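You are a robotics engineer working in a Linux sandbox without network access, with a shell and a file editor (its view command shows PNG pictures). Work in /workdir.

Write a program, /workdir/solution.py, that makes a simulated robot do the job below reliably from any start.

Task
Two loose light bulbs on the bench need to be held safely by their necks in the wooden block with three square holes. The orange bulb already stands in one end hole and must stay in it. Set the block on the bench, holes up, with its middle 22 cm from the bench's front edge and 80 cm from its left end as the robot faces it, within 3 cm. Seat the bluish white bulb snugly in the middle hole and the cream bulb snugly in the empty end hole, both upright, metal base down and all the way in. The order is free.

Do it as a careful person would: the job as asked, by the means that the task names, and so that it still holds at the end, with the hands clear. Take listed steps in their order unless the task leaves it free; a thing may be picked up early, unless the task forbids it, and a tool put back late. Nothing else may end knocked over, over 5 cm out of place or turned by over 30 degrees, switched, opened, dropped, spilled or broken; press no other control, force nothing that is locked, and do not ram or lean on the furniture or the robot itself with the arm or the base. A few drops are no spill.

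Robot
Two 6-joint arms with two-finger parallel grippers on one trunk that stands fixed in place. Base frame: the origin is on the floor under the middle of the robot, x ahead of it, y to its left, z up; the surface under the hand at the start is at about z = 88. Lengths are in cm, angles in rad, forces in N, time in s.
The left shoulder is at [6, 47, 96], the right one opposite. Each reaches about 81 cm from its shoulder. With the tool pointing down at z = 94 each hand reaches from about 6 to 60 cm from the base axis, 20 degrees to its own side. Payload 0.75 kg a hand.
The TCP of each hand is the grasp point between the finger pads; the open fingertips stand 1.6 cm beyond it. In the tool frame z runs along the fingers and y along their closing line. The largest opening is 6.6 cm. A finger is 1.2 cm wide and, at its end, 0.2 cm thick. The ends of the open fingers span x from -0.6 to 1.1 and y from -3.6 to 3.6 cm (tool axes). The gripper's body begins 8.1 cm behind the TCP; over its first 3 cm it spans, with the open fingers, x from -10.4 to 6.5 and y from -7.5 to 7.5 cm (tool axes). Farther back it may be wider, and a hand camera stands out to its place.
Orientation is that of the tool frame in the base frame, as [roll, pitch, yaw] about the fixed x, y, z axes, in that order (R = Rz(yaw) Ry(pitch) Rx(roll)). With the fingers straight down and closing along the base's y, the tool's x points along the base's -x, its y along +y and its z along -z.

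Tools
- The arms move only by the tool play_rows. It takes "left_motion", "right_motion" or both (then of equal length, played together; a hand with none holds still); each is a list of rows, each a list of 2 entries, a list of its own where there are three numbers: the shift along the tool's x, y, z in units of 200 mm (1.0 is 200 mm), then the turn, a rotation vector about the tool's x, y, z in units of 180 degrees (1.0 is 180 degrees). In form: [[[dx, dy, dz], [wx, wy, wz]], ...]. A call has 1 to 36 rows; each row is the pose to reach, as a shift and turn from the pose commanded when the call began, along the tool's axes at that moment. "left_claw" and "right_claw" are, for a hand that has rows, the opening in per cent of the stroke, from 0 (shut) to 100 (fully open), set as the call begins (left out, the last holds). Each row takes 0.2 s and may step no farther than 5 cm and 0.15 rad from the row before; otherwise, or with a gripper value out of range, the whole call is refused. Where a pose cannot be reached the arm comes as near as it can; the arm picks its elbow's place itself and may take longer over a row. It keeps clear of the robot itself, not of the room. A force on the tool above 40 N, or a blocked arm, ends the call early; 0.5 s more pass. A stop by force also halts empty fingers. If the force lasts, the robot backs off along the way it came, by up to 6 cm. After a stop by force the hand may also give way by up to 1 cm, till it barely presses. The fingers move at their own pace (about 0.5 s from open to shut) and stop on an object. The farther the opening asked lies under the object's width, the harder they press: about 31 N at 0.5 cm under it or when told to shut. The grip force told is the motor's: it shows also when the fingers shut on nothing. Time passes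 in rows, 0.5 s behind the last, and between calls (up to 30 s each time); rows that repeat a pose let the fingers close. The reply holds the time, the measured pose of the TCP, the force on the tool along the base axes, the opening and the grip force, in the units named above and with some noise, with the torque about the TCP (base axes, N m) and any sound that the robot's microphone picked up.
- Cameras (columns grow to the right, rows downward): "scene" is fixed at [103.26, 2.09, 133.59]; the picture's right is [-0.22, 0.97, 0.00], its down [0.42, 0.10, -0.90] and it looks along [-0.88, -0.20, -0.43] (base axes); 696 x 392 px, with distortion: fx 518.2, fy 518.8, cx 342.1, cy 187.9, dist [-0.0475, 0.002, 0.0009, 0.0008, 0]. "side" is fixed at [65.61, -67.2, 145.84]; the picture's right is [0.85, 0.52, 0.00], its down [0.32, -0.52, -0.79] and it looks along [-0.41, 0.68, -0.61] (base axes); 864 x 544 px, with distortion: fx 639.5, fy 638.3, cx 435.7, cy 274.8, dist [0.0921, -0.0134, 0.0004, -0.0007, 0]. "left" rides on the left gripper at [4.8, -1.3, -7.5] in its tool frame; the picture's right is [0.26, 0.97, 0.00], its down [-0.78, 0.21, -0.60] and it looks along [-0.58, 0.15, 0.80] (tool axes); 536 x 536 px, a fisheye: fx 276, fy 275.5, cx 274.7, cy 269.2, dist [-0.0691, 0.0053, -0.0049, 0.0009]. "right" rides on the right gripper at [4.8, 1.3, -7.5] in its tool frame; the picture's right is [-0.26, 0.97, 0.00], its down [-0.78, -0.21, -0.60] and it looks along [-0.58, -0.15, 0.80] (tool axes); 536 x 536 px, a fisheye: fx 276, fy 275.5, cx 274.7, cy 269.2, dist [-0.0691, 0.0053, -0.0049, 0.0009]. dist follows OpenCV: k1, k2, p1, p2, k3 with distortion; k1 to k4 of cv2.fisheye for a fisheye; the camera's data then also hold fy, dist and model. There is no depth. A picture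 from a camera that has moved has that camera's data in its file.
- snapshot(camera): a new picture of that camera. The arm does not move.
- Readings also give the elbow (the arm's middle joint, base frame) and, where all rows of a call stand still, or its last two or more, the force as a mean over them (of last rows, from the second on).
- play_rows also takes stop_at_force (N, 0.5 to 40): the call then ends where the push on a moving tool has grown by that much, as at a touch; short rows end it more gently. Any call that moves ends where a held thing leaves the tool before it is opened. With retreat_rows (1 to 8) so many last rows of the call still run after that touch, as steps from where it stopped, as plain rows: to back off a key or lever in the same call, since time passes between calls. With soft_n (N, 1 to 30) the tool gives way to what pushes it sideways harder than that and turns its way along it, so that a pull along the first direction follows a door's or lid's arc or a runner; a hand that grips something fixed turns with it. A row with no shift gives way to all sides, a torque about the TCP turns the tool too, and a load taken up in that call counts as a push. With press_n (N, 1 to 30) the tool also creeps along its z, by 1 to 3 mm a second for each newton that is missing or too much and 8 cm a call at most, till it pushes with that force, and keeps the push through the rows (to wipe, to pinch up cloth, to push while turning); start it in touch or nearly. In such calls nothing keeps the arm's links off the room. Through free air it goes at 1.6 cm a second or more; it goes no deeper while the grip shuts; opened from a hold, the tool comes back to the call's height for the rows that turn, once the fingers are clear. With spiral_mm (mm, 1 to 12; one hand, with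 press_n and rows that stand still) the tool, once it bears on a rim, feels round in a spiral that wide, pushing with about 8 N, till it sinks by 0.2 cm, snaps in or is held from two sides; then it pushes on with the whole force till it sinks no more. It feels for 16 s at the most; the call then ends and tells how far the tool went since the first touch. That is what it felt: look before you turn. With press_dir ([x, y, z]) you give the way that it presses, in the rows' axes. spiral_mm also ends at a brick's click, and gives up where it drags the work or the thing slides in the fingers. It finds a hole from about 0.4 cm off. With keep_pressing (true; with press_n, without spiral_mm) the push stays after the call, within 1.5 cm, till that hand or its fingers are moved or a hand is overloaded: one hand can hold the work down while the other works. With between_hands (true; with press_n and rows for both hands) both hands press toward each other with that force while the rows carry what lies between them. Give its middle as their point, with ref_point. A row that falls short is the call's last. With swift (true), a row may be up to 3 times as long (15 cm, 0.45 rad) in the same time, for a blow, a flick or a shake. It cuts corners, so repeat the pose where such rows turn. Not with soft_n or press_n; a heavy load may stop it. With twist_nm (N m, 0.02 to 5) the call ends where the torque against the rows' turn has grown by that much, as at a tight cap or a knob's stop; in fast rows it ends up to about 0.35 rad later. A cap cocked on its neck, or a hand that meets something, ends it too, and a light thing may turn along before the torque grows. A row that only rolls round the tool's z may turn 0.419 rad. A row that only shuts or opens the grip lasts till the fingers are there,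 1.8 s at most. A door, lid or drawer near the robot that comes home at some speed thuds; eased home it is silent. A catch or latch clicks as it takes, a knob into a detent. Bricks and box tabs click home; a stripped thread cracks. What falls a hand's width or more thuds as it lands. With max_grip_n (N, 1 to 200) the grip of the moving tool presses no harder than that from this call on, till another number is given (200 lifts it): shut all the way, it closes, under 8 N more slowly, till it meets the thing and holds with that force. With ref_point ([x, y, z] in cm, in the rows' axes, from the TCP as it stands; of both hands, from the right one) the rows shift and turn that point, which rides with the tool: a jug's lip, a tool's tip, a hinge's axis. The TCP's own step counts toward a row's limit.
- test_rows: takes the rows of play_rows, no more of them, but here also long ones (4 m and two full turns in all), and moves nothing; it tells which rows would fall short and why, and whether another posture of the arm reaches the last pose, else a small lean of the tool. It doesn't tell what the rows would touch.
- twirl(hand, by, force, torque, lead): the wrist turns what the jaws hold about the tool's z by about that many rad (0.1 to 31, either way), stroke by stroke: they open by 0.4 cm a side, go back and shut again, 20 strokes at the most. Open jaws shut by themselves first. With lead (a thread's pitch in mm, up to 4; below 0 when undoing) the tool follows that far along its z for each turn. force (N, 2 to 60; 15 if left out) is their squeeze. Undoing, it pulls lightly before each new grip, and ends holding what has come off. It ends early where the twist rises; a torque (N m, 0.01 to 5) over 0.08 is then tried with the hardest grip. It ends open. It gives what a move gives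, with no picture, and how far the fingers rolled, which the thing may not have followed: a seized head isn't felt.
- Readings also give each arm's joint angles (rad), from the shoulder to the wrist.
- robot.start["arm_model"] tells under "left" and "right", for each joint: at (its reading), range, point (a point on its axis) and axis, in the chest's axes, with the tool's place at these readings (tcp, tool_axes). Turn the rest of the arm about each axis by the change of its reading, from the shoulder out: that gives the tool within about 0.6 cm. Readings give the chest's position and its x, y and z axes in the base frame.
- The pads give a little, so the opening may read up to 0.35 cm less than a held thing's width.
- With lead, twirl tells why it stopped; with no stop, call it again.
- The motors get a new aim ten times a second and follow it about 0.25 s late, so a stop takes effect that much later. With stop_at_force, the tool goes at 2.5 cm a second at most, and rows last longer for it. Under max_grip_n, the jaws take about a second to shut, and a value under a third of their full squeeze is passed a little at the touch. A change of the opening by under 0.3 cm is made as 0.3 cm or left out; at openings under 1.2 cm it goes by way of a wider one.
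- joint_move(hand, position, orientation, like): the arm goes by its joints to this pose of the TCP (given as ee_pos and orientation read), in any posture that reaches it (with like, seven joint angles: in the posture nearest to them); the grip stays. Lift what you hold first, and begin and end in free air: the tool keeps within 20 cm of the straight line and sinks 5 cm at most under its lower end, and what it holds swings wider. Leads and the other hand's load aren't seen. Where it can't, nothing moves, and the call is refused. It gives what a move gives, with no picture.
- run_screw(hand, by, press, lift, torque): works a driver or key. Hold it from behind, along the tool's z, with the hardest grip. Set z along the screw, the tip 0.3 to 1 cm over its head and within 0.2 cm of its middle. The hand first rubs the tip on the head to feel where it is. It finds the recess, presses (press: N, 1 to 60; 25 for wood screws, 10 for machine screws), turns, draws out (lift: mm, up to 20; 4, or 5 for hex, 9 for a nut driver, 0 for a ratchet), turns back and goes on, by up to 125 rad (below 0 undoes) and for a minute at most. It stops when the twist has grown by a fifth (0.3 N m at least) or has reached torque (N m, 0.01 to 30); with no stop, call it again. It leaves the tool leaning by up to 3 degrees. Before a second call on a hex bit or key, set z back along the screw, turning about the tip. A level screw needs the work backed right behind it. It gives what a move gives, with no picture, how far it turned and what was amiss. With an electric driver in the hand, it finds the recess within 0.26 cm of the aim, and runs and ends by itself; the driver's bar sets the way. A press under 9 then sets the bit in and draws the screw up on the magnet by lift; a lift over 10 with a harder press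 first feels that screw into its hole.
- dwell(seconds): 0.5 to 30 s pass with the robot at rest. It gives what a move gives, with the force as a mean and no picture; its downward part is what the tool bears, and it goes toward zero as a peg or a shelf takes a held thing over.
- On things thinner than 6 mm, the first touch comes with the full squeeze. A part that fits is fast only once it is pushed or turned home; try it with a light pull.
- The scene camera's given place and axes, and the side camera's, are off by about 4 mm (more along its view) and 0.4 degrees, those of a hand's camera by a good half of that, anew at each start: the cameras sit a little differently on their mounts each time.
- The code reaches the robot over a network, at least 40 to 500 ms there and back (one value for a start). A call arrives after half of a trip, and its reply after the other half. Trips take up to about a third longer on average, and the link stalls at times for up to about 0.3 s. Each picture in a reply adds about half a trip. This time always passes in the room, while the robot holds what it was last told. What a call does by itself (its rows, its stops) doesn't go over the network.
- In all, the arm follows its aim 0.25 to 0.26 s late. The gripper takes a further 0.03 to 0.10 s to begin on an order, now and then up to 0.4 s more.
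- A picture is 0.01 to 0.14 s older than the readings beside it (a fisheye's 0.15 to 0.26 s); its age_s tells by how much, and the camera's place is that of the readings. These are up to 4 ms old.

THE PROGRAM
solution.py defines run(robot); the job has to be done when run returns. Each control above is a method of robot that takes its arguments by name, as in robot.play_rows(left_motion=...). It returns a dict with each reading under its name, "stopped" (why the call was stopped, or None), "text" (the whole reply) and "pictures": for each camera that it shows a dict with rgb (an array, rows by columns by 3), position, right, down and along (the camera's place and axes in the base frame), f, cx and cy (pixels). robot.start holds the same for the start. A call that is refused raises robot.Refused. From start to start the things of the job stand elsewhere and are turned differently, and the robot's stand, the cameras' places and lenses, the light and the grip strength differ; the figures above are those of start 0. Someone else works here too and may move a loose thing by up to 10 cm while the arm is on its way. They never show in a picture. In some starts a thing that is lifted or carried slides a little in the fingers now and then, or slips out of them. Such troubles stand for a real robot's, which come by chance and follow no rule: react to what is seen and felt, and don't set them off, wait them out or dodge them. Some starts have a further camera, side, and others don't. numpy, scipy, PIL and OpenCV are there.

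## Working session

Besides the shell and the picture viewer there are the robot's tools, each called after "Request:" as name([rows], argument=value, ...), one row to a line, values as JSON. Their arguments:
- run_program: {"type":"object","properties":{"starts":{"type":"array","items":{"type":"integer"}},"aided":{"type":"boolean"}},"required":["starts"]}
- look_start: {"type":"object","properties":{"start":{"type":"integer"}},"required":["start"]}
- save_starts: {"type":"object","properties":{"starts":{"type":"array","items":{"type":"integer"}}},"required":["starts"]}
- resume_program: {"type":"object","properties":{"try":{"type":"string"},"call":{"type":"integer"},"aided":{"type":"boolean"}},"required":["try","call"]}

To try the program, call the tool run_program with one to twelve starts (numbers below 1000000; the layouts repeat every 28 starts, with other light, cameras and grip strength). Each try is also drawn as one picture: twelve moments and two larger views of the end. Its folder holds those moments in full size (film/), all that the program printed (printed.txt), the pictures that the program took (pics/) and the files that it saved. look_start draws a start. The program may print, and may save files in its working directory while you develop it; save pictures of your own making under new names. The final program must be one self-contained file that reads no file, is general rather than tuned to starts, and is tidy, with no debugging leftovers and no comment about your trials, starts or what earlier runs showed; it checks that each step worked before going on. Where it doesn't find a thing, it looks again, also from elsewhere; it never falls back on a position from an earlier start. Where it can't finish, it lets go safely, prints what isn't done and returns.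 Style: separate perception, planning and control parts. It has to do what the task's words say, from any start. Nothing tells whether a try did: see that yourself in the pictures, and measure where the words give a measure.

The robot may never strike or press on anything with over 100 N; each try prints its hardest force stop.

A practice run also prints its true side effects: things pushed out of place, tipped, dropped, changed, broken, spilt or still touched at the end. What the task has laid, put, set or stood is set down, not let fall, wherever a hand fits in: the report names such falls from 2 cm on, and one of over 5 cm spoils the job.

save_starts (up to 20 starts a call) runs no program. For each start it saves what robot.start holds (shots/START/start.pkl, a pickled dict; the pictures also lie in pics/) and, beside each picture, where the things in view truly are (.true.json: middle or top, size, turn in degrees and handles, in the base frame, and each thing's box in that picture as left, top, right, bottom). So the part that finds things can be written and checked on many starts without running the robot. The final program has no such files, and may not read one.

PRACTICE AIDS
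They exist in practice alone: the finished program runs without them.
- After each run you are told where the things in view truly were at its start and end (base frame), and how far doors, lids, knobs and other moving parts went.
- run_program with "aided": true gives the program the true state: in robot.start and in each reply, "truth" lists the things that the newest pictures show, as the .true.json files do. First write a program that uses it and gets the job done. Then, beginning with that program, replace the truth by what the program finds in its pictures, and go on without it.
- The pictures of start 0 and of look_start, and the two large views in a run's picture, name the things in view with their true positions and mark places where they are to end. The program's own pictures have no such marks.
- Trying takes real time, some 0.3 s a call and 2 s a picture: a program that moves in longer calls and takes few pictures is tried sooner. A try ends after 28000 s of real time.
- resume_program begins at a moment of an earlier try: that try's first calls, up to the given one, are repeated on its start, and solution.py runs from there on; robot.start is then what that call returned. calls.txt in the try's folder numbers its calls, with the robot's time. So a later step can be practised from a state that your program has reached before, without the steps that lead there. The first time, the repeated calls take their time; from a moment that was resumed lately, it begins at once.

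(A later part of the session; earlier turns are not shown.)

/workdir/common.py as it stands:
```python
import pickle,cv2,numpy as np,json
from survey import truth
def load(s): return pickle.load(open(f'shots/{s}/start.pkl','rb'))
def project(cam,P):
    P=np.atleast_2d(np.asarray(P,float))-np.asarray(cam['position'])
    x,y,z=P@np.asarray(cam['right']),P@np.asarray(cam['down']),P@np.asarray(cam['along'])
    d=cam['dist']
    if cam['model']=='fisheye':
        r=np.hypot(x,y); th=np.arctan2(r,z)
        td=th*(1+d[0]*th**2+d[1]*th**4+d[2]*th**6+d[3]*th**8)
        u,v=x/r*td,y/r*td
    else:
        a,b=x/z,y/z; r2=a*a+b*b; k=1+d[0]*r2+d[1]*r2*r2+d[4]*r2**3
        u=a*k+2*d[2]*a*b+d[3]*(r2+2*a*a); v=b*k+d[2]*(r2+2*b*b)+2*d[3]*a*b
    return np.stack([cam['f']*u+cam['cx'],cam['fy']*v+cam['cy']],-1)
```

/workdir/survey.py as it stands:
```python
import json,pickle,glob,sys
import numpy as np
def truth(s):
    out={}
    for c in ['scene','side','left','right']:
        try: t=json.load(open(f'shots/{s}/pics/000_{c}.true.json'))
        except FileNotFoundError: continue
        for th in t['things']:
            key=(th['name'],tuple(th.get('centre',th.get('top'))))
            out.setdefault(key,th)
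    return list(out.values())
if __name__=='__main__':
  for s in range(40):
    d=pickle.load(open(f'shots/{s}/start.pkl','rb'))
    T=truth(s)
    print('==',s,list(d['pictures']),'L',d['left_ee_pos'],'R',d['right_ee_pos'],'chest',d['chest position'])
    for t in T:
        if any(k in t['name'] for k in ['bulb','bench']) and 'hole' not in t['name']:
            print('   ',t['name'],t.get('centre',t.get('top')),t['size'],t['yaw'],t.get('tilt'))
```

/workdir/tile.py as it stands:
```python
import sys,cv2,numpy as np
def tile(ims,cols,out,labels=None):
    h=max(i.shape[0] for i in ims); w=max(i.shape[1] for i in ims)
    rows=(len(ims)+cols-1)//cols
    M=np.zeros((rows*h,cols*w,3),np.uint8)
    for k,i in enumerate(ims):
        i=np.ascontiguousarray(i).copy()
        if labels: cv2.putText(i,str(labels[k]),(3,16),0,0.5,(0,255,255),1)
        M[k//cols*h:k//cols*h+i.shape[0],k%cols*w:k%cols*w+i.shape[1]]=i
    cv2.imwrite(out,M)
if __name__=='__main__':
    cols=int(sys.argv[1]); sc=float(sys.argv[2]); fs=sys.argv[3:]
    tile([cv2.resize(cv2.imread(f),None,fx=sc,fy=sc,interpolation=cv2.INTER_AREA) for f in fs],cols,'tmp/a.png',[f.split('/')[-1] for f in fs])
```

Request:
run_program(starts=[4,20,23,1], aided=true)

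```text
start 4: the program ran to its end; ended at 75 s after 60 calls; force stops 0; side effects: none; picture: runs/008_start4/film.png
truly, at the start (base frame, cm): bulb holding block middle [43.4, -7.4, 89.4], turned 90.0 degrees; repair bench top top [63.0, 5.0, 88.0], turned -90.0 degrees; daylight bulb middle [38.2, 14.0, 93.3], turned 172.0 degrees; middle bulb block hole top [43.4, -7.4, 88.5], turned 90.0 degrees; warm white bulb middle [33.8, -13.4, 93.3], turned 51.0 degrees; right bulb block hole top [43.4, -15.4, 88.5], turned 90.0 degrees; amber bulb middle [43.4, 0.6, 93.8], turned 90.0 degrees; cable lug middle [55.4, -6.4, 88.6], turned 99.0 degrees; cartridge fuse middle [55.4, 10.0, 89.0], turned 98.0 degrees; cartridge fuse middle [54.4, 20.0, 89.0], turned 78.0 degrees; battery drawer middle [41.9, 5.0, 75.7], slid to 0.0 (shut 0.0, open 36.0); cable lug middle [59.9, -5.2, 88.6], turned 92.0 degrees; sleeved wire splice middle [62.5, -27.0, 88.3], turned 85.0 degrees; fuse tester switch middle [62.9, 9.5, 91.5], turned to -20.0 degrees (shut -20.0, open 20.0); cable lug middle [64.4, -4.0, 88.6], turned 85.0 degrees; sleeved wire splice middle [67.0, -28.0, 88.3], turned 94.0 degrees
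truly, at the end (base frame, cm): bulb holding block middle [43.4, -7.4, 89.4], turned 90.0 degrees; repair bench top top [63.0, 5.0, 88.0], turned -90.0 degrees; daylight bulb middle [43.4, -7.3, 93.8], turned 165.0 degrees; middle bulb block hole top [43.4, -7.4, 88.5], turned 90.0 degrees; warm white bulb middle [43.2, -15.3, 93.8], turned 42.0 degrees; right bulb block hole top [43.4, -15.4, 88.5], turned 90.0 degrees; left hinge screw head middle [29.0, -65.5, 93.5], turned to 0.0 degrees (shut 0.0, open 360.0); middle hinge screw head middle [29.0, -71.0, 93.5], turned to 0.0 degrees (shut 0.0, open 360.0); voltage test pen switch middle [53.9, 41.2, 89.9], turned to -20.0 degrees (shut -20.0, open 20.0); voltage test pen middle [53.9, 36.3, 88.8], turned -90.0 degrees; dead battery tub middle [54.7, -56.5, 91.8], turned 90.0 degrees; penlight cell middle [40.0, 71.0, 88.6], turned 170.0 degrees; right hinge screw head middle [29.0, -76.5, 91.9], turned to 0.0 degrees (shut 0.0, open 360.0); terminal drawer middle [41.9, -51.0, 75.7], slid to 0.0 (shut 0.0, open 36.0); cartridge fuse middle [54.4, 20.0, 89.0], turned 78.0 degrees; guest room smoke alarm test key middle [58.5, 65.0, 91.1], slid to -0.0 (shut 0.0, open 0.3)
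truly, parts that move: battery drawer slides from 0 (shut) to 360 (open) mm: 0 at the start, 0 to 0 on the way, 0 at the end; fuse tester switch turns from -20 (shut) to 20 (open) degrees: -20 at the start, -20 to -20 on the way, -20 at the end; remote battery bay spring contact slides from 0 (shut) to 8 (open) mm: -0 at the start, -0 to -0 on the way, -0 at the end; guest room remote power key slides from 0 (shut) to 3 (open) mm: -0 at the start, -0 to -0 on the way, -0 at the end; guest room smoke alarm test key slides from 0 (shut) to 3 (open) mm: -0 at the start, -0 to -0 on the way, -0 at the end; remote tester switch turns from -20 (shut) to 20 (open) degrees: -20 at the start, -20 to -20 on the way, -20 at the end; hand tool drawer slides from 0 (shut) to 360 (open) mm: 0 at the start, 0 to 0 on the way, 0 at the end; voltage test pen switch turns from -20 (shut) to 20 (open) degrees: -20 at the start, -20 to -20 on the way, -20 at the end
warm white bulb ([33.8, -13.4, 93.3], 0)
 around ([33.8, -13.4, 93.3], 0)
 shut ([33.5, -13.1, 93.3], 1) 5.4 13.4
 held ([33.6, -13.4, 97.8], 1) 5.4 [ 33.82 -13.42 100.34]
 above ([43.4, -15.4, 97.9], 1) [ 43.66 -15.53 100.5 ] [ 43.4 -15.4  89.4]
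 above2 ([43.1, -15.3, 96.3], 1) [ 43.43 -15.39  98.91] [5.0, 2.9, 5.7]
 in ([43.1, -15.2, 93.8], 1) [ 43.43 -15.35  96.38] [3.2, 0.9, 9.8] None
 out ([43.2, -15.3, 93.8], 0)
daylight bulb ([38.2, 14.0, 93.3], 0)
 around ([39.1, 14.2, 93.3], 0)
 shut ([39.3, 14.2, 93.3], 0) 5.47 12.9
 held ([39.1, 14.4, 97.7], 1) 5.47 [ 38.17  13.99 100.23]
 above ([44.4, -7.0, 97.7], 1) [ 43.43  -7.42 100.32] [43.4 -7.4 89.4]
 above2 ([43.5, -7.4, 96.3], 1) [42.47 -7.91 98.9 ] [9.1, -12.7, 2.7]
 in ([43.4, -7.3, 95.8], 0) [42.34 -7.83 98.36] [-7.1, 10.3, -4.1] None
 out ([43.4, -7.3, 93.8], 0)

start 20: the program ran to its end; ended at 89 s after 60 calls; force stops 0; side effects: none; picture: runs/008_start20/film.png
truly, at the start (base frame, cm): bulb holding block middle [49.1, -2.1, 89.4], turned 90.0 degrees; repair bench top top [68.0, 0.0, 88.0], turned -90.0 degrees; daylight bulb middle [45.5, 15.2, 93.3], turned 70.0 degrees; middle bulb block hole top [49.1, -2.1, 88.5], turned 90.0 degrees; warm white bulb middle [42.4, -18.8, 93.3], turned 78.0 degrees; right bulb block hole top [49.1, -10.1, 88.5], turned 90.0 degrees; amber bulb middle [49.1, 5.9, 93.8], turned 90.0 degrees; battery drawer middle [46.9, 0.0, 75.7], slid to 0.0 (shut 0.0, open 36.0); cable lug middle [65.0, -8.1, 88.6], turned 99.0 degrees; cartridge fuse middle [64.0, 18.3, 89.0], turned 78.0 degrees; cartridge fuse middle [65.0, 8.3, 89.0], turned 98.0 degrees
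truly, at the end (base frame, cm): bulb holding block middle [49.1, -2.1, 89.4], turned 90.0 degrees; repair bench top top [68.0, 0.0, 88.0], turned -90.0 degrees; daylight bulb middle [49.3, -2.4, 93.8], turned 63.0 degrees; middle bulb block hole top [49.1, -2.1, 88.5], turned 90.0 degrees; warm white bulb middle [49.3, -10.3, 93.8], turned 80.0 degrees; right bulb block hole top [49.1, -10.1, 88.5], turned 90.0 degrees; left hinge screw head middle [34.0, -70.5, 93.5], turned to 0.0 degrees (shut 0.0, open 360.0); penlight cell middle [45.0, 66.0, 88.6], turned 170.0 degrees; middle hinge screw head middle [34.0, -76.0, 93.5], turned to 0.0 degrees (shut 0.0, open 360.0); remote battery bay spring contact middle [46.6, 73.0, 90.8], slid to -0.0 (shut 0.0, open 0.8); voltage test pen switch middle [63.5, 39.5, 89.9], turned to -20.0 degrees (shut -20.0, open 20.0); dead battery tub middle [59.7, -61.5, 91.8], turned 90.0 degrees; voltage test pen middle [63.5, 34.6, 88.8], turned -90.0 degrees; guest room remote middle [49.0, 73.0, 89.2], turned -90.0 degrees
truly, parts that move: battery drawer slides from 0 (shut) to 360 (open) mm: 0 at the start, 0 to 0 on the way, 0 at the end; remote battery bay spring contact slides from 0 (shut) to 8 (open) mm: -0 at the start, -0 to -0 on the way, -0 at the end; guest room remote power key slides from 0 (shut) to 3 (open) mm: -0 at the start, -0 to -0 on the way, -0 at the end; remote tester switch turns from -20 (shut) to 20 (open) degrees: -20 at the start, -20 to -20 on the way, -20 at the end; hand tool drawer slides from 0 (shut) to 360 (open) mm: 0 at the start, 0 to 0 on the way, 0 at the end; fuse tester switch turns from -20 (shut) to 20 (open) degrees: -20 at the start, -20 to -20 on the way, -20 at the end; guest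 room smoke alarm test key slides from 0 (shut) to 3 (open) mm: -0 at the start, -0 to -0 on the way, -0 at the end; voltage test pen switch turns from -20 (shut) to 20 (open) degrees: -20 at the start, -20 to -20 on the way, -20 at the end
warm white bulb ([42.4, -18.8, 93.3], 0)
 around ([42.4, -18.8, 93.3], 0)
 shut ([42.4, -18.9, 93.3], 0) 5.44 12.3
 held ([42.2, -19.1, 97.6], 0) 5.44 [ 42.51 -18.78 100.38]
 above ([48.7, -10.2, 97.7], 0) [ 49.01  -9.86 100.57] [ 49.1 -10.1  89.4]
 above2 ([49.3, -10.3, 96.5], 0) [49.53 -9.93 99.33] [1.6, 1.3, 5.8]
 in ([49.3, -10.3, 93.8], 0) [49.58 -9.96 96.63] [0.7, 0.4, 8.0] None
 out ([49.3, -10.3, 93.8], 0)
daylight bulb ([45.5, 15.2, 93.3], 0)
 around ([46.1, 15.3, 93.3], 0)
 shut ([46.3, 15.5, 93.4], 2) 5.4 12.7
 held ([46.1, 15.7, 98.0], 2) 5.4 [ 45.51  15.21 100.48]
 above ([49.8, -1.7, 97.7], 2) [ 49.17  -2.25 100.1 ] [49.1 -2.1 89.4]
 above2 ([49.0, -1.9, 96.0], 2) [48.33 -2.48 98.33] [16.3, -16.7, 2.7]
 in ([49.4, -2.3, 96.0], 1) [48.58 -2.88 98.4 ] [12.1, -14.5, 10.9] None
 out ([49.3, -2.4, 93.8], 0)

start 23: the program ran to its end; ended at 94 s after 60 calls; force stops 1, the hardest at 40 N; side effects: none; picture: runs/008_start23/film.png
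truly, at the start (base frame, cm): bulb holding block middle [49.7, -9.0, 89.4], turned 90.0 degrees; repair bench top top [63.0, -5.0, 88.0], turned -90.0 degrees; daylight bulb middle [45.3, 14.4, 93.3], turned -11.0 degrees; middle bulb block hole top [49.7, -9.0, 88.5], turned 90.0 degrees; warm white bulb middle [35.5, -24.3, 93.3], turned 56.0 degrees; right bulb block hole top [49.7, -17.0, 88.5], turned 90.0 degrees; amber bulb middle [49.7, -1.0, 93.8], turned 90.0 degrees; cable lug middle [60.0, -14.0, 88.6], turned 99.0 degrees; battery drawer middle [41.9, -5.0, 75.7], slid to 0.0 (shut 0.0, open 36.0); cartridge fuse middle [59.0, 12.4, 89.0], turned 78.0 degrees; cable lug middle [64.5, -12.8, 88.6], turned 92.0 degrees; cartridge fuse middle [60.0, 2.4, 89.0], turned 98.0 degrees; voltage test pen middle [58.5, 28.7, 88.8], turned -90.0 degrees; cable lug middle [69.0, -11.6, 88.6], turned 85.0 degrees; sleeved wire splice middle [62.5, -37.0, 88.3], turned 85.0 degrees; fuse tester switch middle [67.5, 1.9, 91.5], turned to -20.0 degrees (shut -20.0, open 20.0)
truly, at the end (base frame, cm): bulb holding block middle [49.7, -9.0, 89.4], turned 90.0 degrees; repair bench top top [63.0, -5.0, 88.0], turned -90.0 degrees; daylight bulb middle [49.5, -9.0, 93.8], turned -22.0 degrees; middle bulb block hole top [49.7, -9.0, 88.5], turned 90.0 degrees; warm white bulb middle [49.6, -16.9, 93.8], turned 54.0 degrees; right bulb block hole top [49.7, -17.0, 88.5], turned 90.0 degrees; left hinge screw head middle [29.0, -75.5, 93.5], turned to 0.0 degrees (shut 0.0, open 360.0); dead battery tub middle [54.7, -66.5, 91.8], turned 90.0 degrees; sleeved wire splice middle [62.5, -37.0, 88.3], turned 85.0 degrees; middle hinge screw head middle [29.0, -81.0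, 93.5], turned to 0.0 degrees (shut 0.0, open 360.0); middle hinge screw middle [29.0, -81.0, 92.2], slid to 0.0 (shut 0.0, open 1.6)
truly, parts that move: battery drawer slides from 0 (shut) to 360 (open) mm: 0 at the start, 0 to 0 on the way, 0 at the end; fuse tester switch turns from -20 (shut) to 20 (open) degrees: -20 at the start, -20 to -20 on the way, -20 at the end; guest room smoke alarm test key slides from 0 (shut) to 3 (open) mm: -0 at the start, -0 to -0 on the way, -0 at the end; hand tool drawer slides from 0 (shut) to 360 (open) mm: 0 at the start, 0 to 0 on the way, 0 at the end; remote battery bay spring contact slides from 0 (shut) to 8 (open) mm: -0 at the start, -0 to -0 on the way, -0 at the end; remote tester switch turns from -20 (shut) to 20 (open) degrees: -20 at the start, -20 to -20 on the way, -20 at the end; guest room remote power key slides from 0 (shut) to 3 (open) mm: -0 at the start, -0 to -0 on the way, -0 at the end; voltage test pen switch turns from -20 (shut) to 20 (open) degrees: -20 at the start, -20 to -20 on the way, -20 at the end
warm white bulb ([35.5, -24.3, 93.3], 0)
 around ([35.5, -24.3, 93.3], 0)
 shut ([35.5, -24.3, 93.3], 0) 5.47 13.1
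 held ([35.3, -24.4, 97.5], 1) 5.47 [ 35.55 -24.23 100.3 ]
 above ([49.6, -17.3, 97.7], 0) [ 49.81 -17.01 100.42] [ 49.7 -17.   89.4]
 above2 ([49.6, -16.9, 96.5], 1) [ 49.81 -16.66  99.3 ] [2.0, 1.1, 5.2]
 in ([49.7, -16.9, 93.8], 1) [ 49.85 -16.59  96.56] [1.8, 1.0, 9.1] None
 out ([49.6, -16.9, 93.8], 0)
daylight bulb ([45.3, 14.4, 93.3], 0)
 around ([45.3, 14.4, 93.3], 0)
 shut ([45.5, 14.5, 93.3], 1) 5.37 12.5
 held ([45.4, 14.7, 97.7], 1) 5.37 [ 45.33  14.38 100.35]
 above ([49.9, -8.8, 96.2], 1) [49.8  -9.12 98.9 ] [49.7 -9.  89.4]
 above2 ([49.6, -9.0, 97.6], 1) [ 49.53  -9.29 100.21] [20.9, -26.2, 5.4]
 in ([49.6, -9.0, 95.7], 1) [49.47 -9.34 98.4 ] [-0.7, 0.3, -2.2] None
 out ([49.5, -9.0, 93.8], 0)

start 1: the program ran to its end; ended at 81 s after 60 calls; force stops 0; side effects: bulb day is still touched; picture: runs/008_start1/film.png
truly, at the start (base frame, cm): bulb holding block middle [45.8, -7.2, 89.4], turned 90.0 degrees; repair bench top top [63.0, -5.0, 88.0], turned -90.0 degrees; daylight bulb middle [43.0, 21.3, 93.3], turned 131.0 degrees; middle bulb block hole top [45.8, -7.2, 88.5], turned 90.0 degrees; warm white bulb middle [32.8, -24.1, 93.3], turned 81.0 degrees; right bulb block hole top [45.8, -15.2, 88.5], turned 90.0 degrees; amber bulb middle [45.8, 0.8, 93.8], turned 90.0 degrees; cartridge fuse middle [55.5, 10.0, 89.0], turned 78.0 degrees; cartridge fuse middle [56.5, 0.0, 89.0], turned 98.0 degrees; cable lug middle [56.5, -16.4, 88.6], turned 99.0 degrees; voltage test pen middle [55.0, 26.3, 88.8], turned -90.0 degrees; battery drawer middle [41.9, -5.0, 75.7], slid to 0.0 (shut 0.0, open 36.0); voltage test pen switch middle [55.0, 31.2, 89.9], turned to -20.0 degrees (shut -20.0, open 20.0); cable lug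 middle [61.0, -15.2, 88.6], turned 92.0 degrees; fuse tester switch middle [64.0, -0.5, 91.5], turned to -20.0 degrees (shut -20.0, open 20.0); cable lug middle [65.5, -14.0, 88.6], turned 85.0 degrees
truly, at the end (base frame, cm): bulb holding block middle [45.8, -7.2, 89.4], turned 90.0 degrees; repair bench top top [63.0, -5.0, 88.0], turned -90.0 degrees; daylight bulb middle [20.7, -0.3, 87.5], turned -126.0 degrees; middle bulb block hole top [45.8, -7.2, 88.5], turned 90.0 degrees; warm white bulb middle [45.7, -15.0, 93.8], turned 81.0 degrees; right bulb block hole top [45.8, -15.2, 88.5], turned 90.0 degrees; penlight cell middle [40.0, 61.0, 88.6], turned 170.0 degrees; remote battery bay spring contact middle [41.6, 68.0, 90.8], slid to -0.0 (shut 0.0, open 0.8); voltage test pen switch middle [55.0, 31.2, 89.9], turned to -20.0 degrees (shut -20.0, open 20.0); guest room remote middle [44.0, 68.0, 89.2], turned -90.0 degrees; left hinge screw head middle [29.0, -75.5, 93.5], turned to 0.0 degrees (shut 0.0, open 360.0); voltage test pen middle [55.0, 26.3, 88.8], turned -90.0 degrees; guest room smoke alarm test key middle [58.5, 55.0, 91.1], slid to -0.0 (shut 0.0, open 0.3); guest room remote power key middle [50.8, 68.0, 89.9], slid to -0.0 (shut 0.0, open 0.3); smoke alarm battery bay spring contact middle [63.2, 52.5, 92.1], slid to -0.0 (shut 0.0, open 0.6); dead battery tub middle [54.7, -66.5, 91.8], turned 90.0 degrees
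truly, parts that move: battery drawer slides from 0 (shut) to 360 (open) mm: 0 at the start, 0 to 0 on the way, 0 at the end; voltage test pen switch turns from -20 (shut) to 20 (open) degrees: -20 at the start, -20 to -20 on the way, -20 at the end; fuse tester switch turns from -20 (shut) to 20 (open) degrees: -20 at the start, -20 to -20 on the way, -20 at the end; remote battery bay spring contact slides from 0 (shut) to 8 (open) mm: -0 at the start, -0 to -0 on the way, -0 at the end; remote tester switch turns from -20 (shut) to 20 (open) degrees: -20 at the start, -20 to -20 on the way, -20 at the end; guest room remote power key slides from 0 (shut) to 3 (open) mm: -0 at the start, -0 to -0 on the way, -0 at the end; guest room smoke alarm test key slides from 0 (shut) to 3 (open) mm: -0 at the start, -0 to -0 on the way, -0 at the end; fuse tester clips spring contact slides from 0 (shut) to 7 (open) mm: -0 at the start, -0 to -0 on the way, -0 at the end
warm white bulb ([32.8, -24.1, 93.3], 0)
 around ([32.6, -23.6, 93.3], 0)
 shut ([32.5, -23.5, 93.4], 2) 5.35 15.9
 held ([32.5, -23.8, 97.8], 2) 5.35 [ 32.76 -24.1  100.16]
 above ([45.6, -14.7, 98.1], 2) [ 45.99 -15.24 100.47] [ 45.8 -15.2  89.4]
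 above2 ([45.6, -15.1, 96.4], 2) [ 46.   -15.77  98.81] [1.8, -0.2, 7.3]
 in ([45.7, -14.8, 93.8], 2) [ 46.25 -15.58  96.26] [0.6, 0.5, 12.6] None
 out ([45.7, -15.0, 93.8], 0)
daylight bulb ([43.0, 21.3, 93.3], 0)
 around ([43.0, 21.3, 93.3], 0)
 shut ([42.9, 21.2, 93.3], 0) 5.45 13.1
 held ([42.7, 21.6, 97.5], 1) 5.45 [ 42.98  21.43 100.35]
 above ([45.5, -7.1, 97.3], 1) [ 45.69  -7.26 100.23] [45.8 -7.2 89.4]
 above2 ([46.0, -7.1, 96.8], 1) [46.23 -7.27 99.64] [-14.6, 20.2, -4.5]
 in ([46.1, -7.2, 96.3], 2) [46.33 -7.35 99.04] [-12.9, 17.1, -5.0] None
 out ([20.7, -0.3, 87.5], 44)
```

```bash
cd /workdir; python3 -c "
import pickle
for s in (4,23,1):
  L=pickle.load(open(f'runs/008_start{s}/log.pkl','rb'))
  for tag,r in L[44:58]:
    if tag=='move': print(s,r['time_s'],r['left_ee_pos'],r['left_orientation'],r['left_joint angles'],r['left_force'],r['stopped'],[l for l in r['text'].split('\n') if not l.startswith(('left_','right_','chest','time','left joints'))])
"; python3 tile.py 4 0.75 $(ls runs/008_start4/pics/*right.png | tail -8) $(ls runs/008_start4/pics/*left.png | tail -8)
```

```text
4 54.6 [38.17, 13.99, 100.23] [-3.136, 0.778, 2.349] [0.798, -0.049, 0.0, 2.023, 0.005, 0.389, -0.002] [-2.2, -0.7, -9.6] None []
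4 58.5 [35.68, -7.18, 101.84] [3.118, 0.808, 2.163] [1.107, 0.429, 0.0, 1.314, -0.204, 0.606, 0.257] [-9.2, 19.1, -5.6] None []
4 60.5 [43.24, -7.55, 100.13] [-3.136, 0.789, 2.169] [0.969, 0.609, 0.0, 1.063, 0.012, 0.682, -0.012] [-15.2, 22.2, -5.6] None []
4 61.6 [43.43, -7.42, 100.32] [3.138, 0.782, 2.171] [0.969, 0.613, 0.0, 1.047, -0.003, 0.702, 0.0] [-9.6, 13.9, -2.7] None []
4 62.8 [42.53, -7.94, 99.07] [-3.14, 0.784, 2.177] [0.988, 0.613, 0.0, 1.087, -0.024, 0.658, 0.035] [4.8, -7.6, 3.6] None []
4 63.8 [42.47, -7.91, 98.9] [-3.139, 0.78, 2.176] [0.99, 0.613, 0.0, 1.091, -0.026, 0.658, 0.037] [9.1, -12.7, 2.7] None []
4 65.8 [42.34, -7.83, 98.36] [3.125, 0.794, 2.147] [0.99, 0.604, 0.0, 1.131, -0.026, 0.613, 0.017] [-7.1, 10.3, -4.1] stopped in row 7 (left hand): the force on the tool changed by as much as was asked; the commanded pose now lies on the row's line, as far along as the tool got ["stopped in row 7 (left hand): the force on the tool changed by as much as was asked; the commanded pose now lies on the row's line, as far along as the tool got"]
4 67.7 [42.33, -7.8, 98.43] [3.13, 0.792, 2.156] [0.99, 0.604, 0.0, 1.129, -0.026, 0.618, 0.024] [-4.2, 7.7, -2.9] None []
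4 69.7 [38.91, -2.95, 103.86] [-3.133, 0.766, 2.18] [0.993, 0.363, 0.0, 1.332, -0.023, 0.682, 0.038] [11.9, -18.6, 1.7] None []
23 69.1 [45.33, 14.38, 100.35] [-3.14, 0.78, 2.454] [0.693, 0.103, 0.0, 1.831, -0.005, 0.428, 0.007] [0.4, -0.7, -11.2] None []
23 73.8 [41.63, -8.91, 102.44] [3.116, 0.815, 2.215] [1.035, 0.602, 0.0, 1.011, -0.157, 0.726, 0.192] [-12.9, 23.5, -6.6] None []
23 76.1 [49.63, -9.29, 100.37] [3.138, 0.787, 2.223] [0.911, 0.923, 0.0, 0.475, 0.003, 0.956, -0.009] [-21.7, 26.1, -8.3] None []
23 77.3 [49.8, -9.12, 98.9] [-3.136, 0.77, 2.236] [0.908, 0.927, 0.0, 0.511, 0.003, 0.934, -0.002] [3.8, -4.5, -2.2] None []
23 79.2 [49.74, -8.97, 100.49] [-3.14, 0.777, 2.236] [0.908, 0.923, 0.0, 0.466, 0.0, 0.976, 0.0] [-10.8, 15.8, -9.5] None []
23 80.5 [49.53, -9.29, 100.21] [3.135, 0.782, 2.23] [0.916, 0.925, 0.0, 0.475, -0.012, 0.962, 0.01] [20.9, -26.2, 5.4] None []
23 82.5 [49.47, -9.34, 98.4] [3.136, 0.77, 2.232] [0.916, 0.918, 0.0, 0.543, -0.012, 0.911, 0.01] [-0.7, 0.3, -2.2] stopped in row 4 (left hand): the force on the tool passed its limit at 40 N (the readings are from after the stop); the commanded pose is now the measured one ['stops so far: 1, the hardest at 40 N', 'stopped in row 4 (left hand): the force on the tool passed its limit at 40 N (the readings are from after the stop); the commanded pose is now the measured one']
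23 84.8 [49.47, -9.3, 98.92] [3.134, 0.771, 2.231] [0.916, 0.918, 0.0, 0.529, -0.012, 0.923, 0.01] [-16.6, 22.8, -7.5] None ['stops so far: 1, the hardest at 40 N']
23 87.0 [45.63, -4.54, 103.56] [-3.141, 0.757, 2.231] [0.916, 0.574, 0.0, 0.991, -0.005, 0.819, 0.007] [17.4, -24.6, 5.6] None ['stops so far: 1, the hardest at 40 N']
1 58.7 [42.98, 21.43, 100.35] [-3.141, 0.784, 2.538] [0.606, -0.087, 0.0, 2.066, -0.003, 0.379, 0.002] [4.4, -1.3, -7.0] None []
1 63.8 [37.82, -7.2, 101.82] [3.117, 0.806, 2.19] [1.075, 0.471, 0.0, 1.248, -0.194, 0.634, 0.243] [-6.0, 11.6, -1.1] None []
1 65.8 [45.54, -7.33, 100.38] [-3.138, 0.789, 2.199] [0.941, 0.658, 0.0, 0.967, 0.007, 0.728, -0.009] [-15.7, 19.9, -5.4] None []
1 66.8 [45.69, -7.26, 100.23] [3.133, 0.784, 2.194] [0.941, 0.663, 0.0, 0.96, -0.005, 0.733, -0.002] [-15.4, 20.1, -5.5] None []
1 68.1 [46.09, -7.21, 99.64] [-3.133, 0.78, 2.213] [0.932, 0.677, 0.0, 0.955, 0.007, 0.731, -0.002] [-14.1, 16.3, -2.4] None []
1 69.1 [46.23, -7.27, 99.64] [-3.138, 0.784, 2.21] [0.932, 0.681, 0.0, 0.949, 0.003, 0.73, -0.002] [-14.6, 20.2, -4.5] None []
1 71.2 [46.33, -7.35, 99.04] [3.135, 0.789, 2.202] [0.934, 0.686, 0.0, 0.963, -0.003, 0.703, -0.002] [-12.9, 17.1, -5.0] stopped in row 6 (left hand): the force on the tool changed by as much as was asked; the commanded pose now lies on the row's line, as far along as the tool got ["stopped in row 6 (left hand): the force on the tool changed by as much as was asked; the commanded pose now lies on the row's line, as far along as the tool got"]
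1 73.3 [46.36, -7.41, 99.38] [3.138, 0.789, 2.206] [0.932, 0.686, 0.0, 0.951, -0.002, 0.716, -0.002] [-12.4, 16.5, -4.8] None ['heard: thud']
1 75.3 [42.82, -2.57, 104.19] [3.14, 0.771, 2.206] [0.932, 0.429, 0.0, 1.216, 0.003, 0.724, -0.007] [13.0, -17.3, 1.6] None []
```

View /workdir/tmp/a.png

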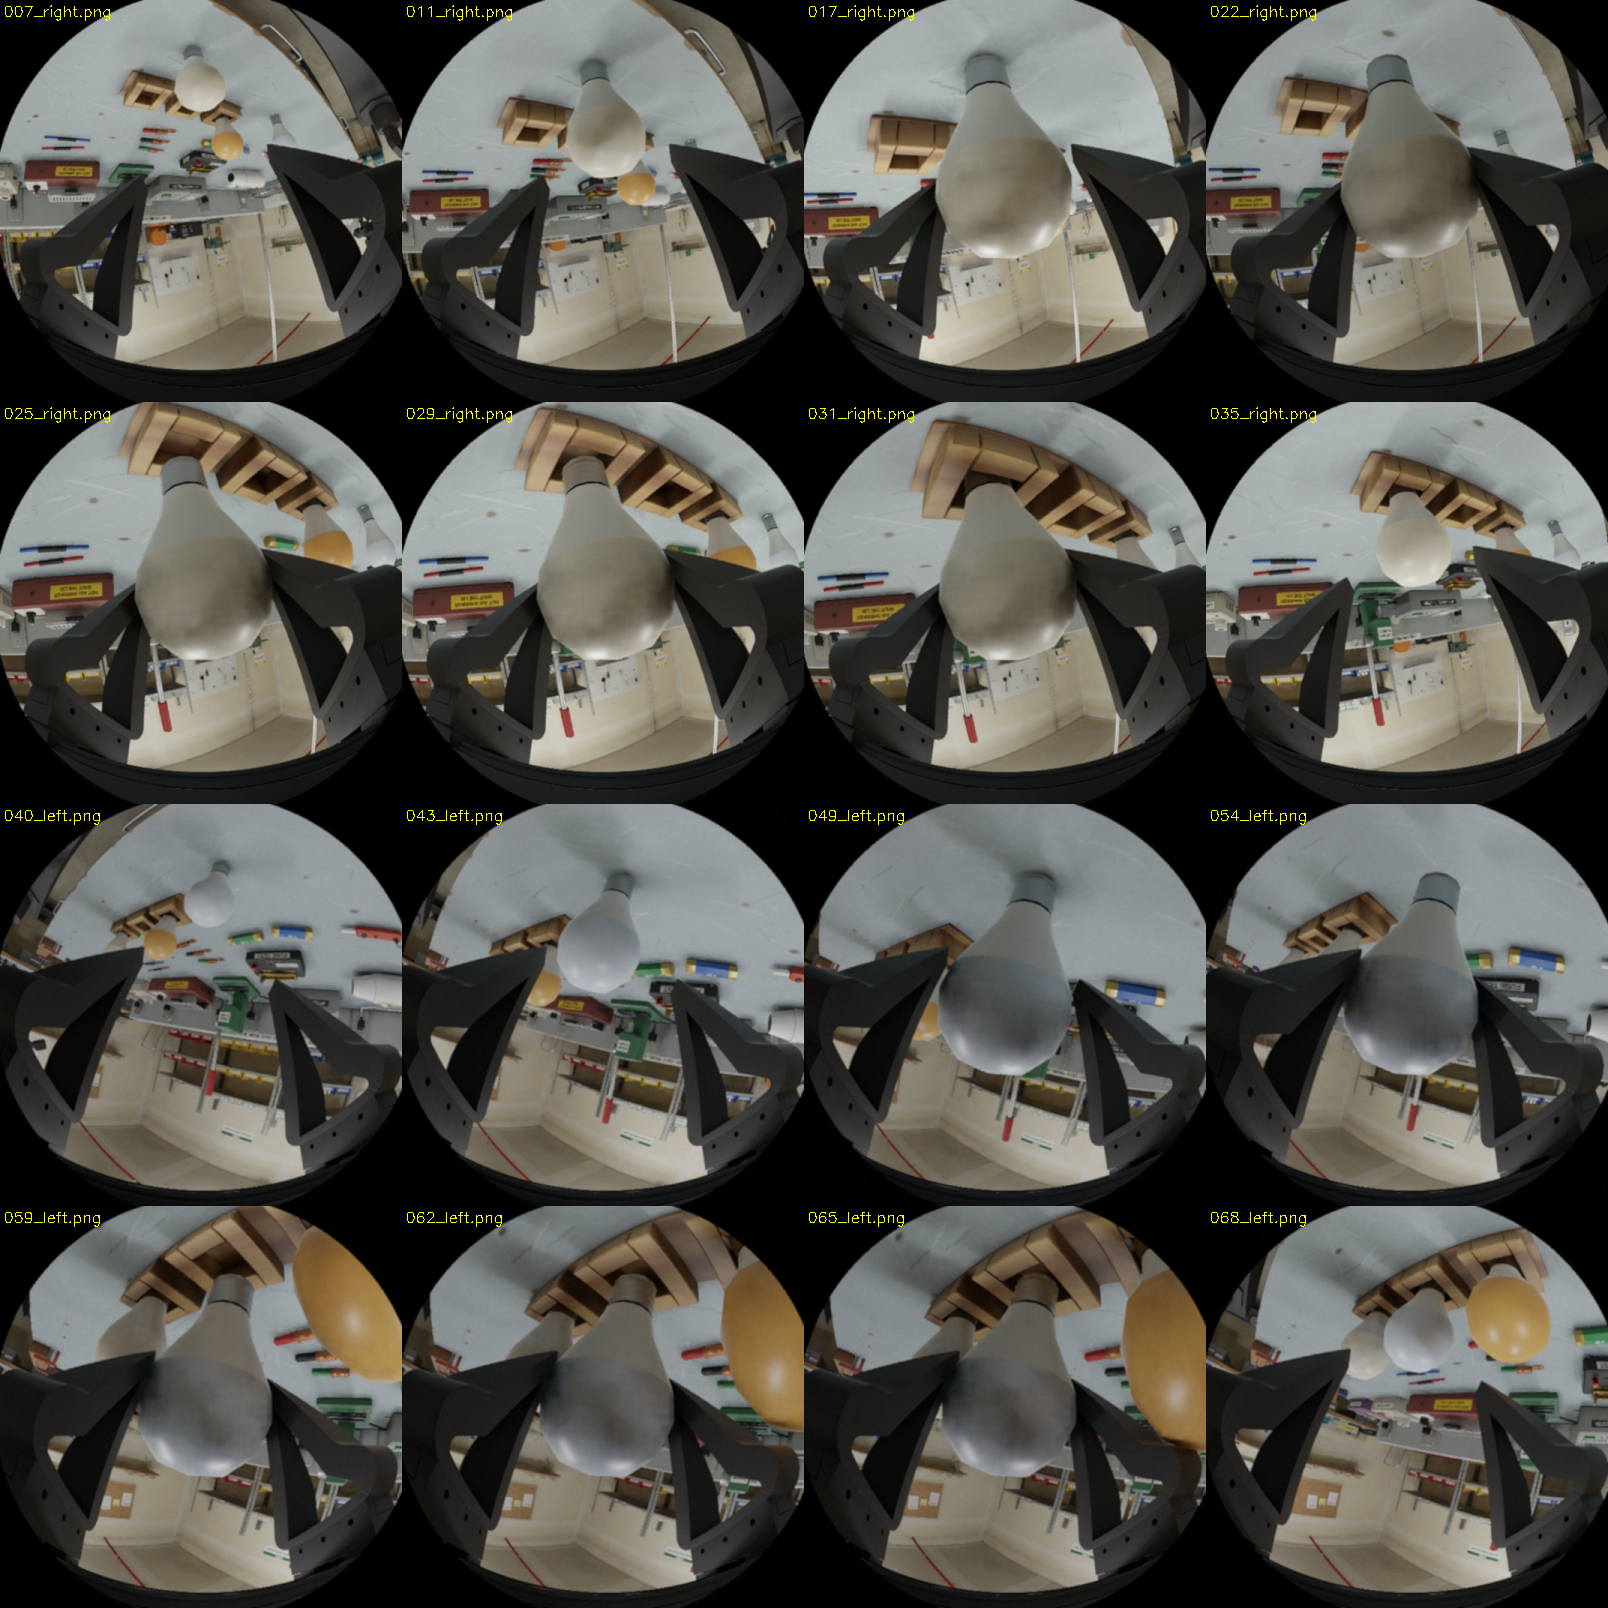

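```bash
cd /workdir; cat > geo1.py <<'E'
from common import *
from tile import tile
def rect(cam,origin,ex,ey,w,h,s):
    X,Y=np.meshgrid((np.arange(int(w*s))+.5)/s-w/2,h-(np.arange(int(h*s))+.5)/s)
    P=np.asarray(origin)+X[...,None]*ex+Y[...,None]*ey
    u=project(cam,P.reshape(-1,3)).reshape(X.shape+(2,)).astype(np.float32)
    return cv2.remap(np.ascontiguousarray(cam['rgb'][:,:,::-1]),u[...,0],u[...,1],cv2.INTER_CUBIC)
if __name__=='__main__':
  ims=[]
  for s,c,n in [(1,'scene','daylight bulb'),(2,'scene','daylight bulb'),(7,'scene','warm white bulb'),(10,'scene','warm white bulb'),(33,'scene','warm white bulb')]:
    d=load(s); cam=d['pictures'][c]; t=[t for t in truth(s) if t['name']==n][0]
    o=np.array(t['centre']); o[2]=87; v=o-cam['position']; v[2]=0; v/=np.linalg.norm(v)
    im=rect(cam,o,np.cross(v,[0,0,1]),np.array([0,0,1.]),8,13,45)
    for z in range(0,12): cv2.line(im,(0,int((12-z)*45)),(15,int((12-z)*45)),(0,0,255),1); cv2.putText(im,str(z),(16,int((12-z)*45)+4),0,0.4,(0,0,255))
    ims.append(im)
  L=pickle.load(open('runs/008_start20/log.pkl','rb'))
  for tag,r in L:
    if tag in('snap right around','snap right held','snap left around','snap left held','snap left near'):
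        cam=r['pictures'][tag.split()[1]]; h=tag.split()[1]
        o=np.array(r[h+'_ee_pos']) if 'near' not in tag else np.array([45.5,15.2,95.8]); v=o-[0,0,2]-cam['position']; v/=np.linalg.norm(v); ex=np.cross(v,[0,0,1]); ex/=np.linalg.norm(ex); ey=np.cross(ex,v)
        ims.append(rect(cam,o-ey*8.5,ex,ey,8,13,45))
  tile(ims,5,'tmp/a.png')
E
python3 geo1.py
```

```text
(no output)
```

View /workdir/tmp/a.png

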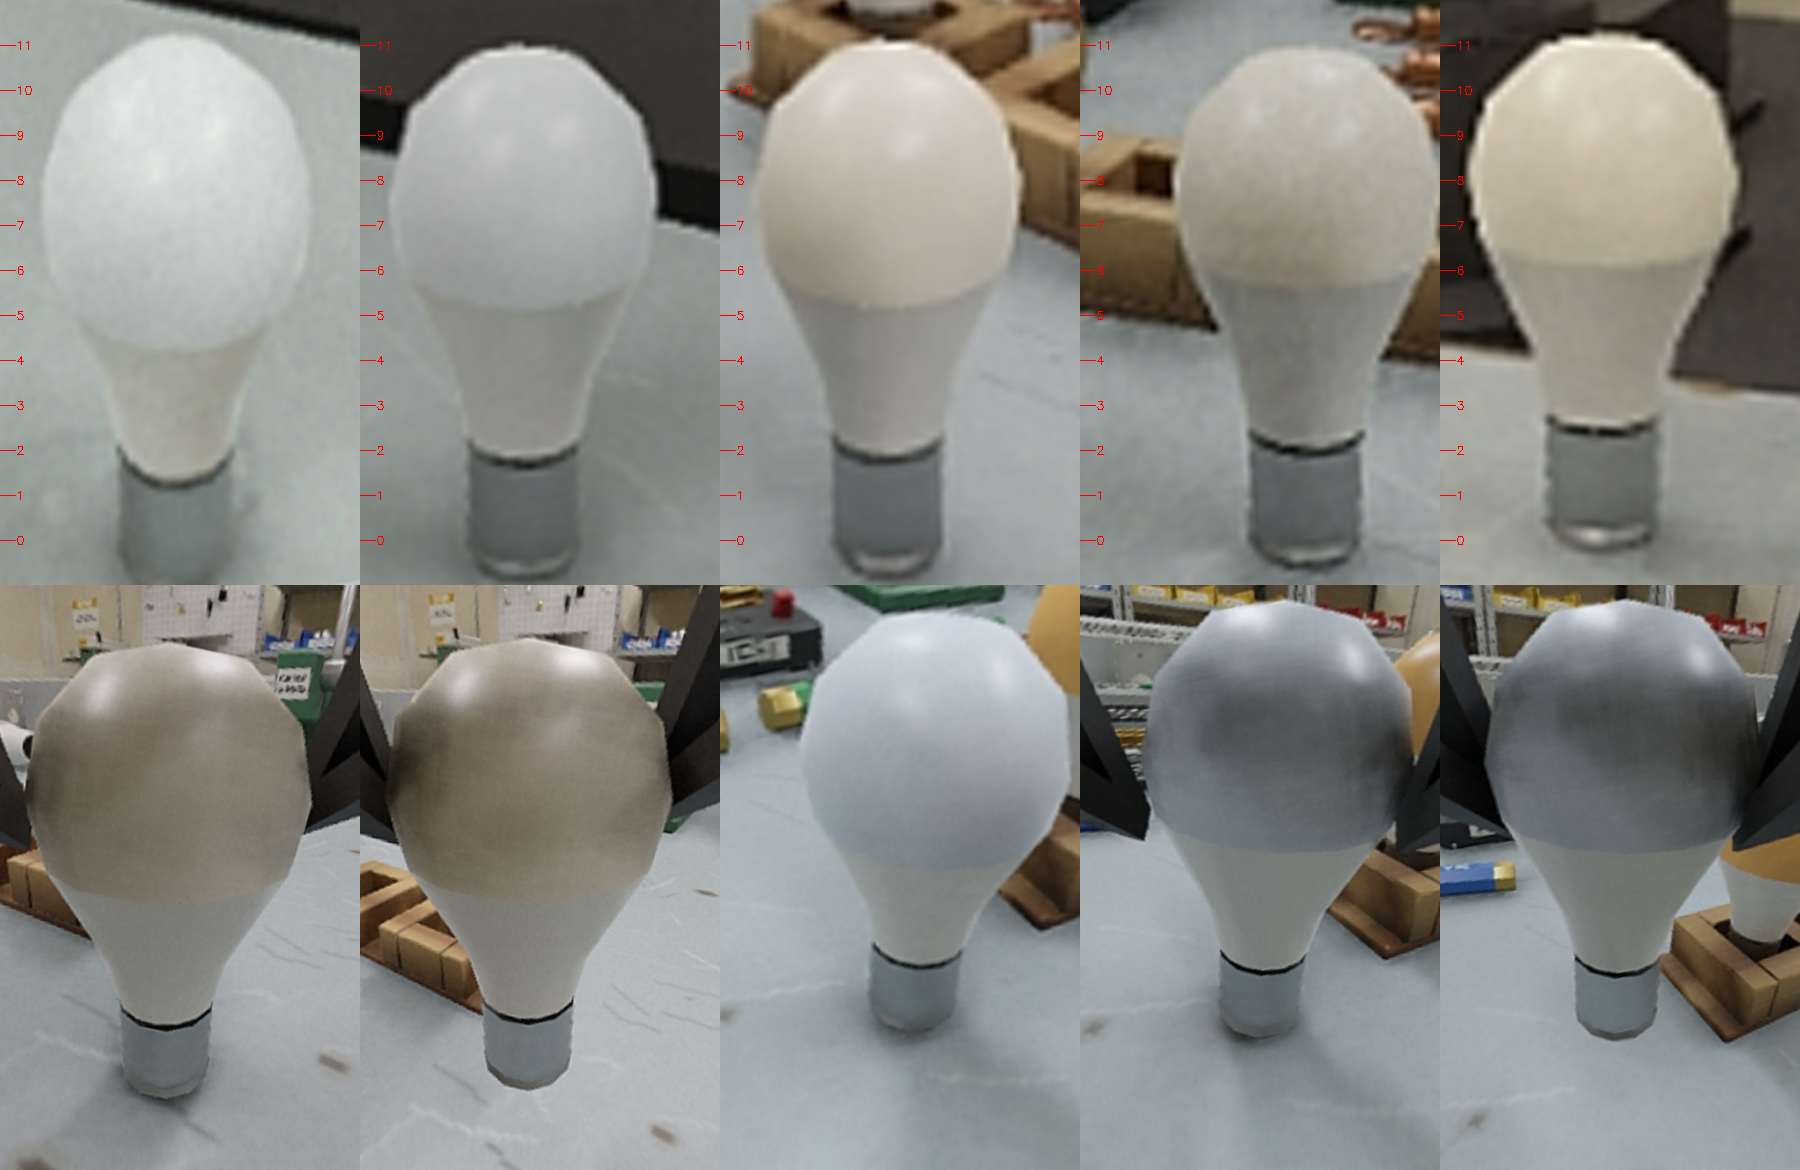

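```bash
cd /workdir; cat > geo2.py <<'E'
from common import *
from tile import tile
ims=[]
def top(cam,o,z,w,h,s):
    X,Y=np.meshgrid((np.arange(int(w*s))+.5)/s-w/2,(np.arange(int(h*s))+.5)/s-h/2)
    P=np.stack([o[0]+Y,o[1]+X,np.full(X.shape,z)],-1)
    u=project(cam,P.reshape(-1,3)).reshape(X.shape+(2,)).astype(np.float32)
    im=cv2.remap(np.ascontiguousarray(cam['rgb'][:,:,::-1]),u[...,0],u[...,1],cv2.INTER_CUBIC)
    for k in range(-int(w/2),int(w/2)+1): cv2.line(im,(int((k+w/2)*s),0),(int((k+w/2)*s),10 if k%4 else 20),(0,0,255),1)
    for k in range(-int(h/2),int(h/2)+1): cv2.line(im,(0,int((k+h/2)*s)),(10,int((k+h/2)*s)),(0,0,255),1)
    return im
for s in (2,25,23):
    d=load(s); b=[t for t in truth(s) if t['name']=='bulb holding block'][0]
    ims.append(top(d['pictures']['side'],b['centre'],90.8,28,10,50))
tile(ims,1,'tmp/a.png')
for s in range(0,12,2):
    d=load(s); b=[t for t in truth(s) if t['name']=='daylight bulb'][0]
    for c in ('scene','left'):
        cam=d['pictures'][c]; I=cam['rgb'].astype(np.float32)+8
        F=np.dstack([np.log(I.mean(2)),np.log(I[...,0]/I[...,2]),np.log(I[...,1]**2/I[...,0]/I[...,2])/2])
        o=[]
        for P in ([*b['centre'][:2],95.8],[b['centre'][0]-3,b['centre'][1]-7,88]):
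            u=project(cam,P)[0].astype(int); p=F[u[1]-5:u[1]+6,u[0]-5:u[0]+6].reshape(-1,3)
            o.append(f"{np.round(p.mean(0),3)} sd {np.round(p.std(0),3)}" if len(p) else '')
        print(s,c,o)
E
python3 geo2.py
```

```text
0 scene ['[ 5.35e+00 -1.60e-02 -3.00e-03] sd [0.032 0.005 0.004]', '[ 5.173 -0.024  0.018] sd [0.012 0.006 0.005]']
0 left ['[ 5.092 -0.018  0.01 ] sd [0.053 0.004 0.004]', '[3.897 0.061 0.029] sd [0.133 0.051 0.011]']
2 scene ['[ 5.238 -0.009  0.009] sd [0.024 0.005 0.003]', '[ 5.089 -0.014  0.026] sd [0.013 0.005 0.004]']
2 left ['[ 5.332 -0.024 -0.   ] sd [0.03  0.008 0.007]', '[ 5.213 -0.026  0.016] sd [0.015 0.01  0.007]']
4 scene ['[ 5.117 -0.065  0.007] sd [0.036 0.005 0.003]', '[ 4.908 -0.078  0.028] sd [0.028 0.006 0.003]']
4 left ['[ 5.202 -0.053 -0.   ] sd [0.031 0.004 0.004]', '[ 5.108 -0.055  0.013] sd [0.006 0.005 0.004]']
6 scene ['[ 5.209 -0.053  0.017] sd [0.049 0.008 0.005]', '[ 5.163 -0.054  0.032] sd [0.013 0.006 0.004]']
6 left ['[5.125e+00 0.000e+00 1.000e-03] sd [0.047 0.008 0.007]', '[5.247 0.012 0.011] sd [0.01  0.006 0.005]']
8 scene ['[ 5.267 -0.017 -0.   ] sd [0.05  0.05  0.008]', '[ 5.164 -0.043  0.018] sd [0.022 0.005 0.004]']
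8 left ['', '[ 2.803 -0.017  0.029] sd [1.054 0.113 0.086]']
10 scene ['[ 4.977 -0.031  0.012] sd [0.089 0.01  0.009]', '[ 5.089 -0.033  0.025] sd [0.027 0.008 0.007]']
10 left ['[ 5.149e+00 -2.500e-02  5.000e-03] sd [0.02  0.006 0.003]', '[ 5.215 -0.019  0.014] sd [0.008 0.004 0.004]']
```

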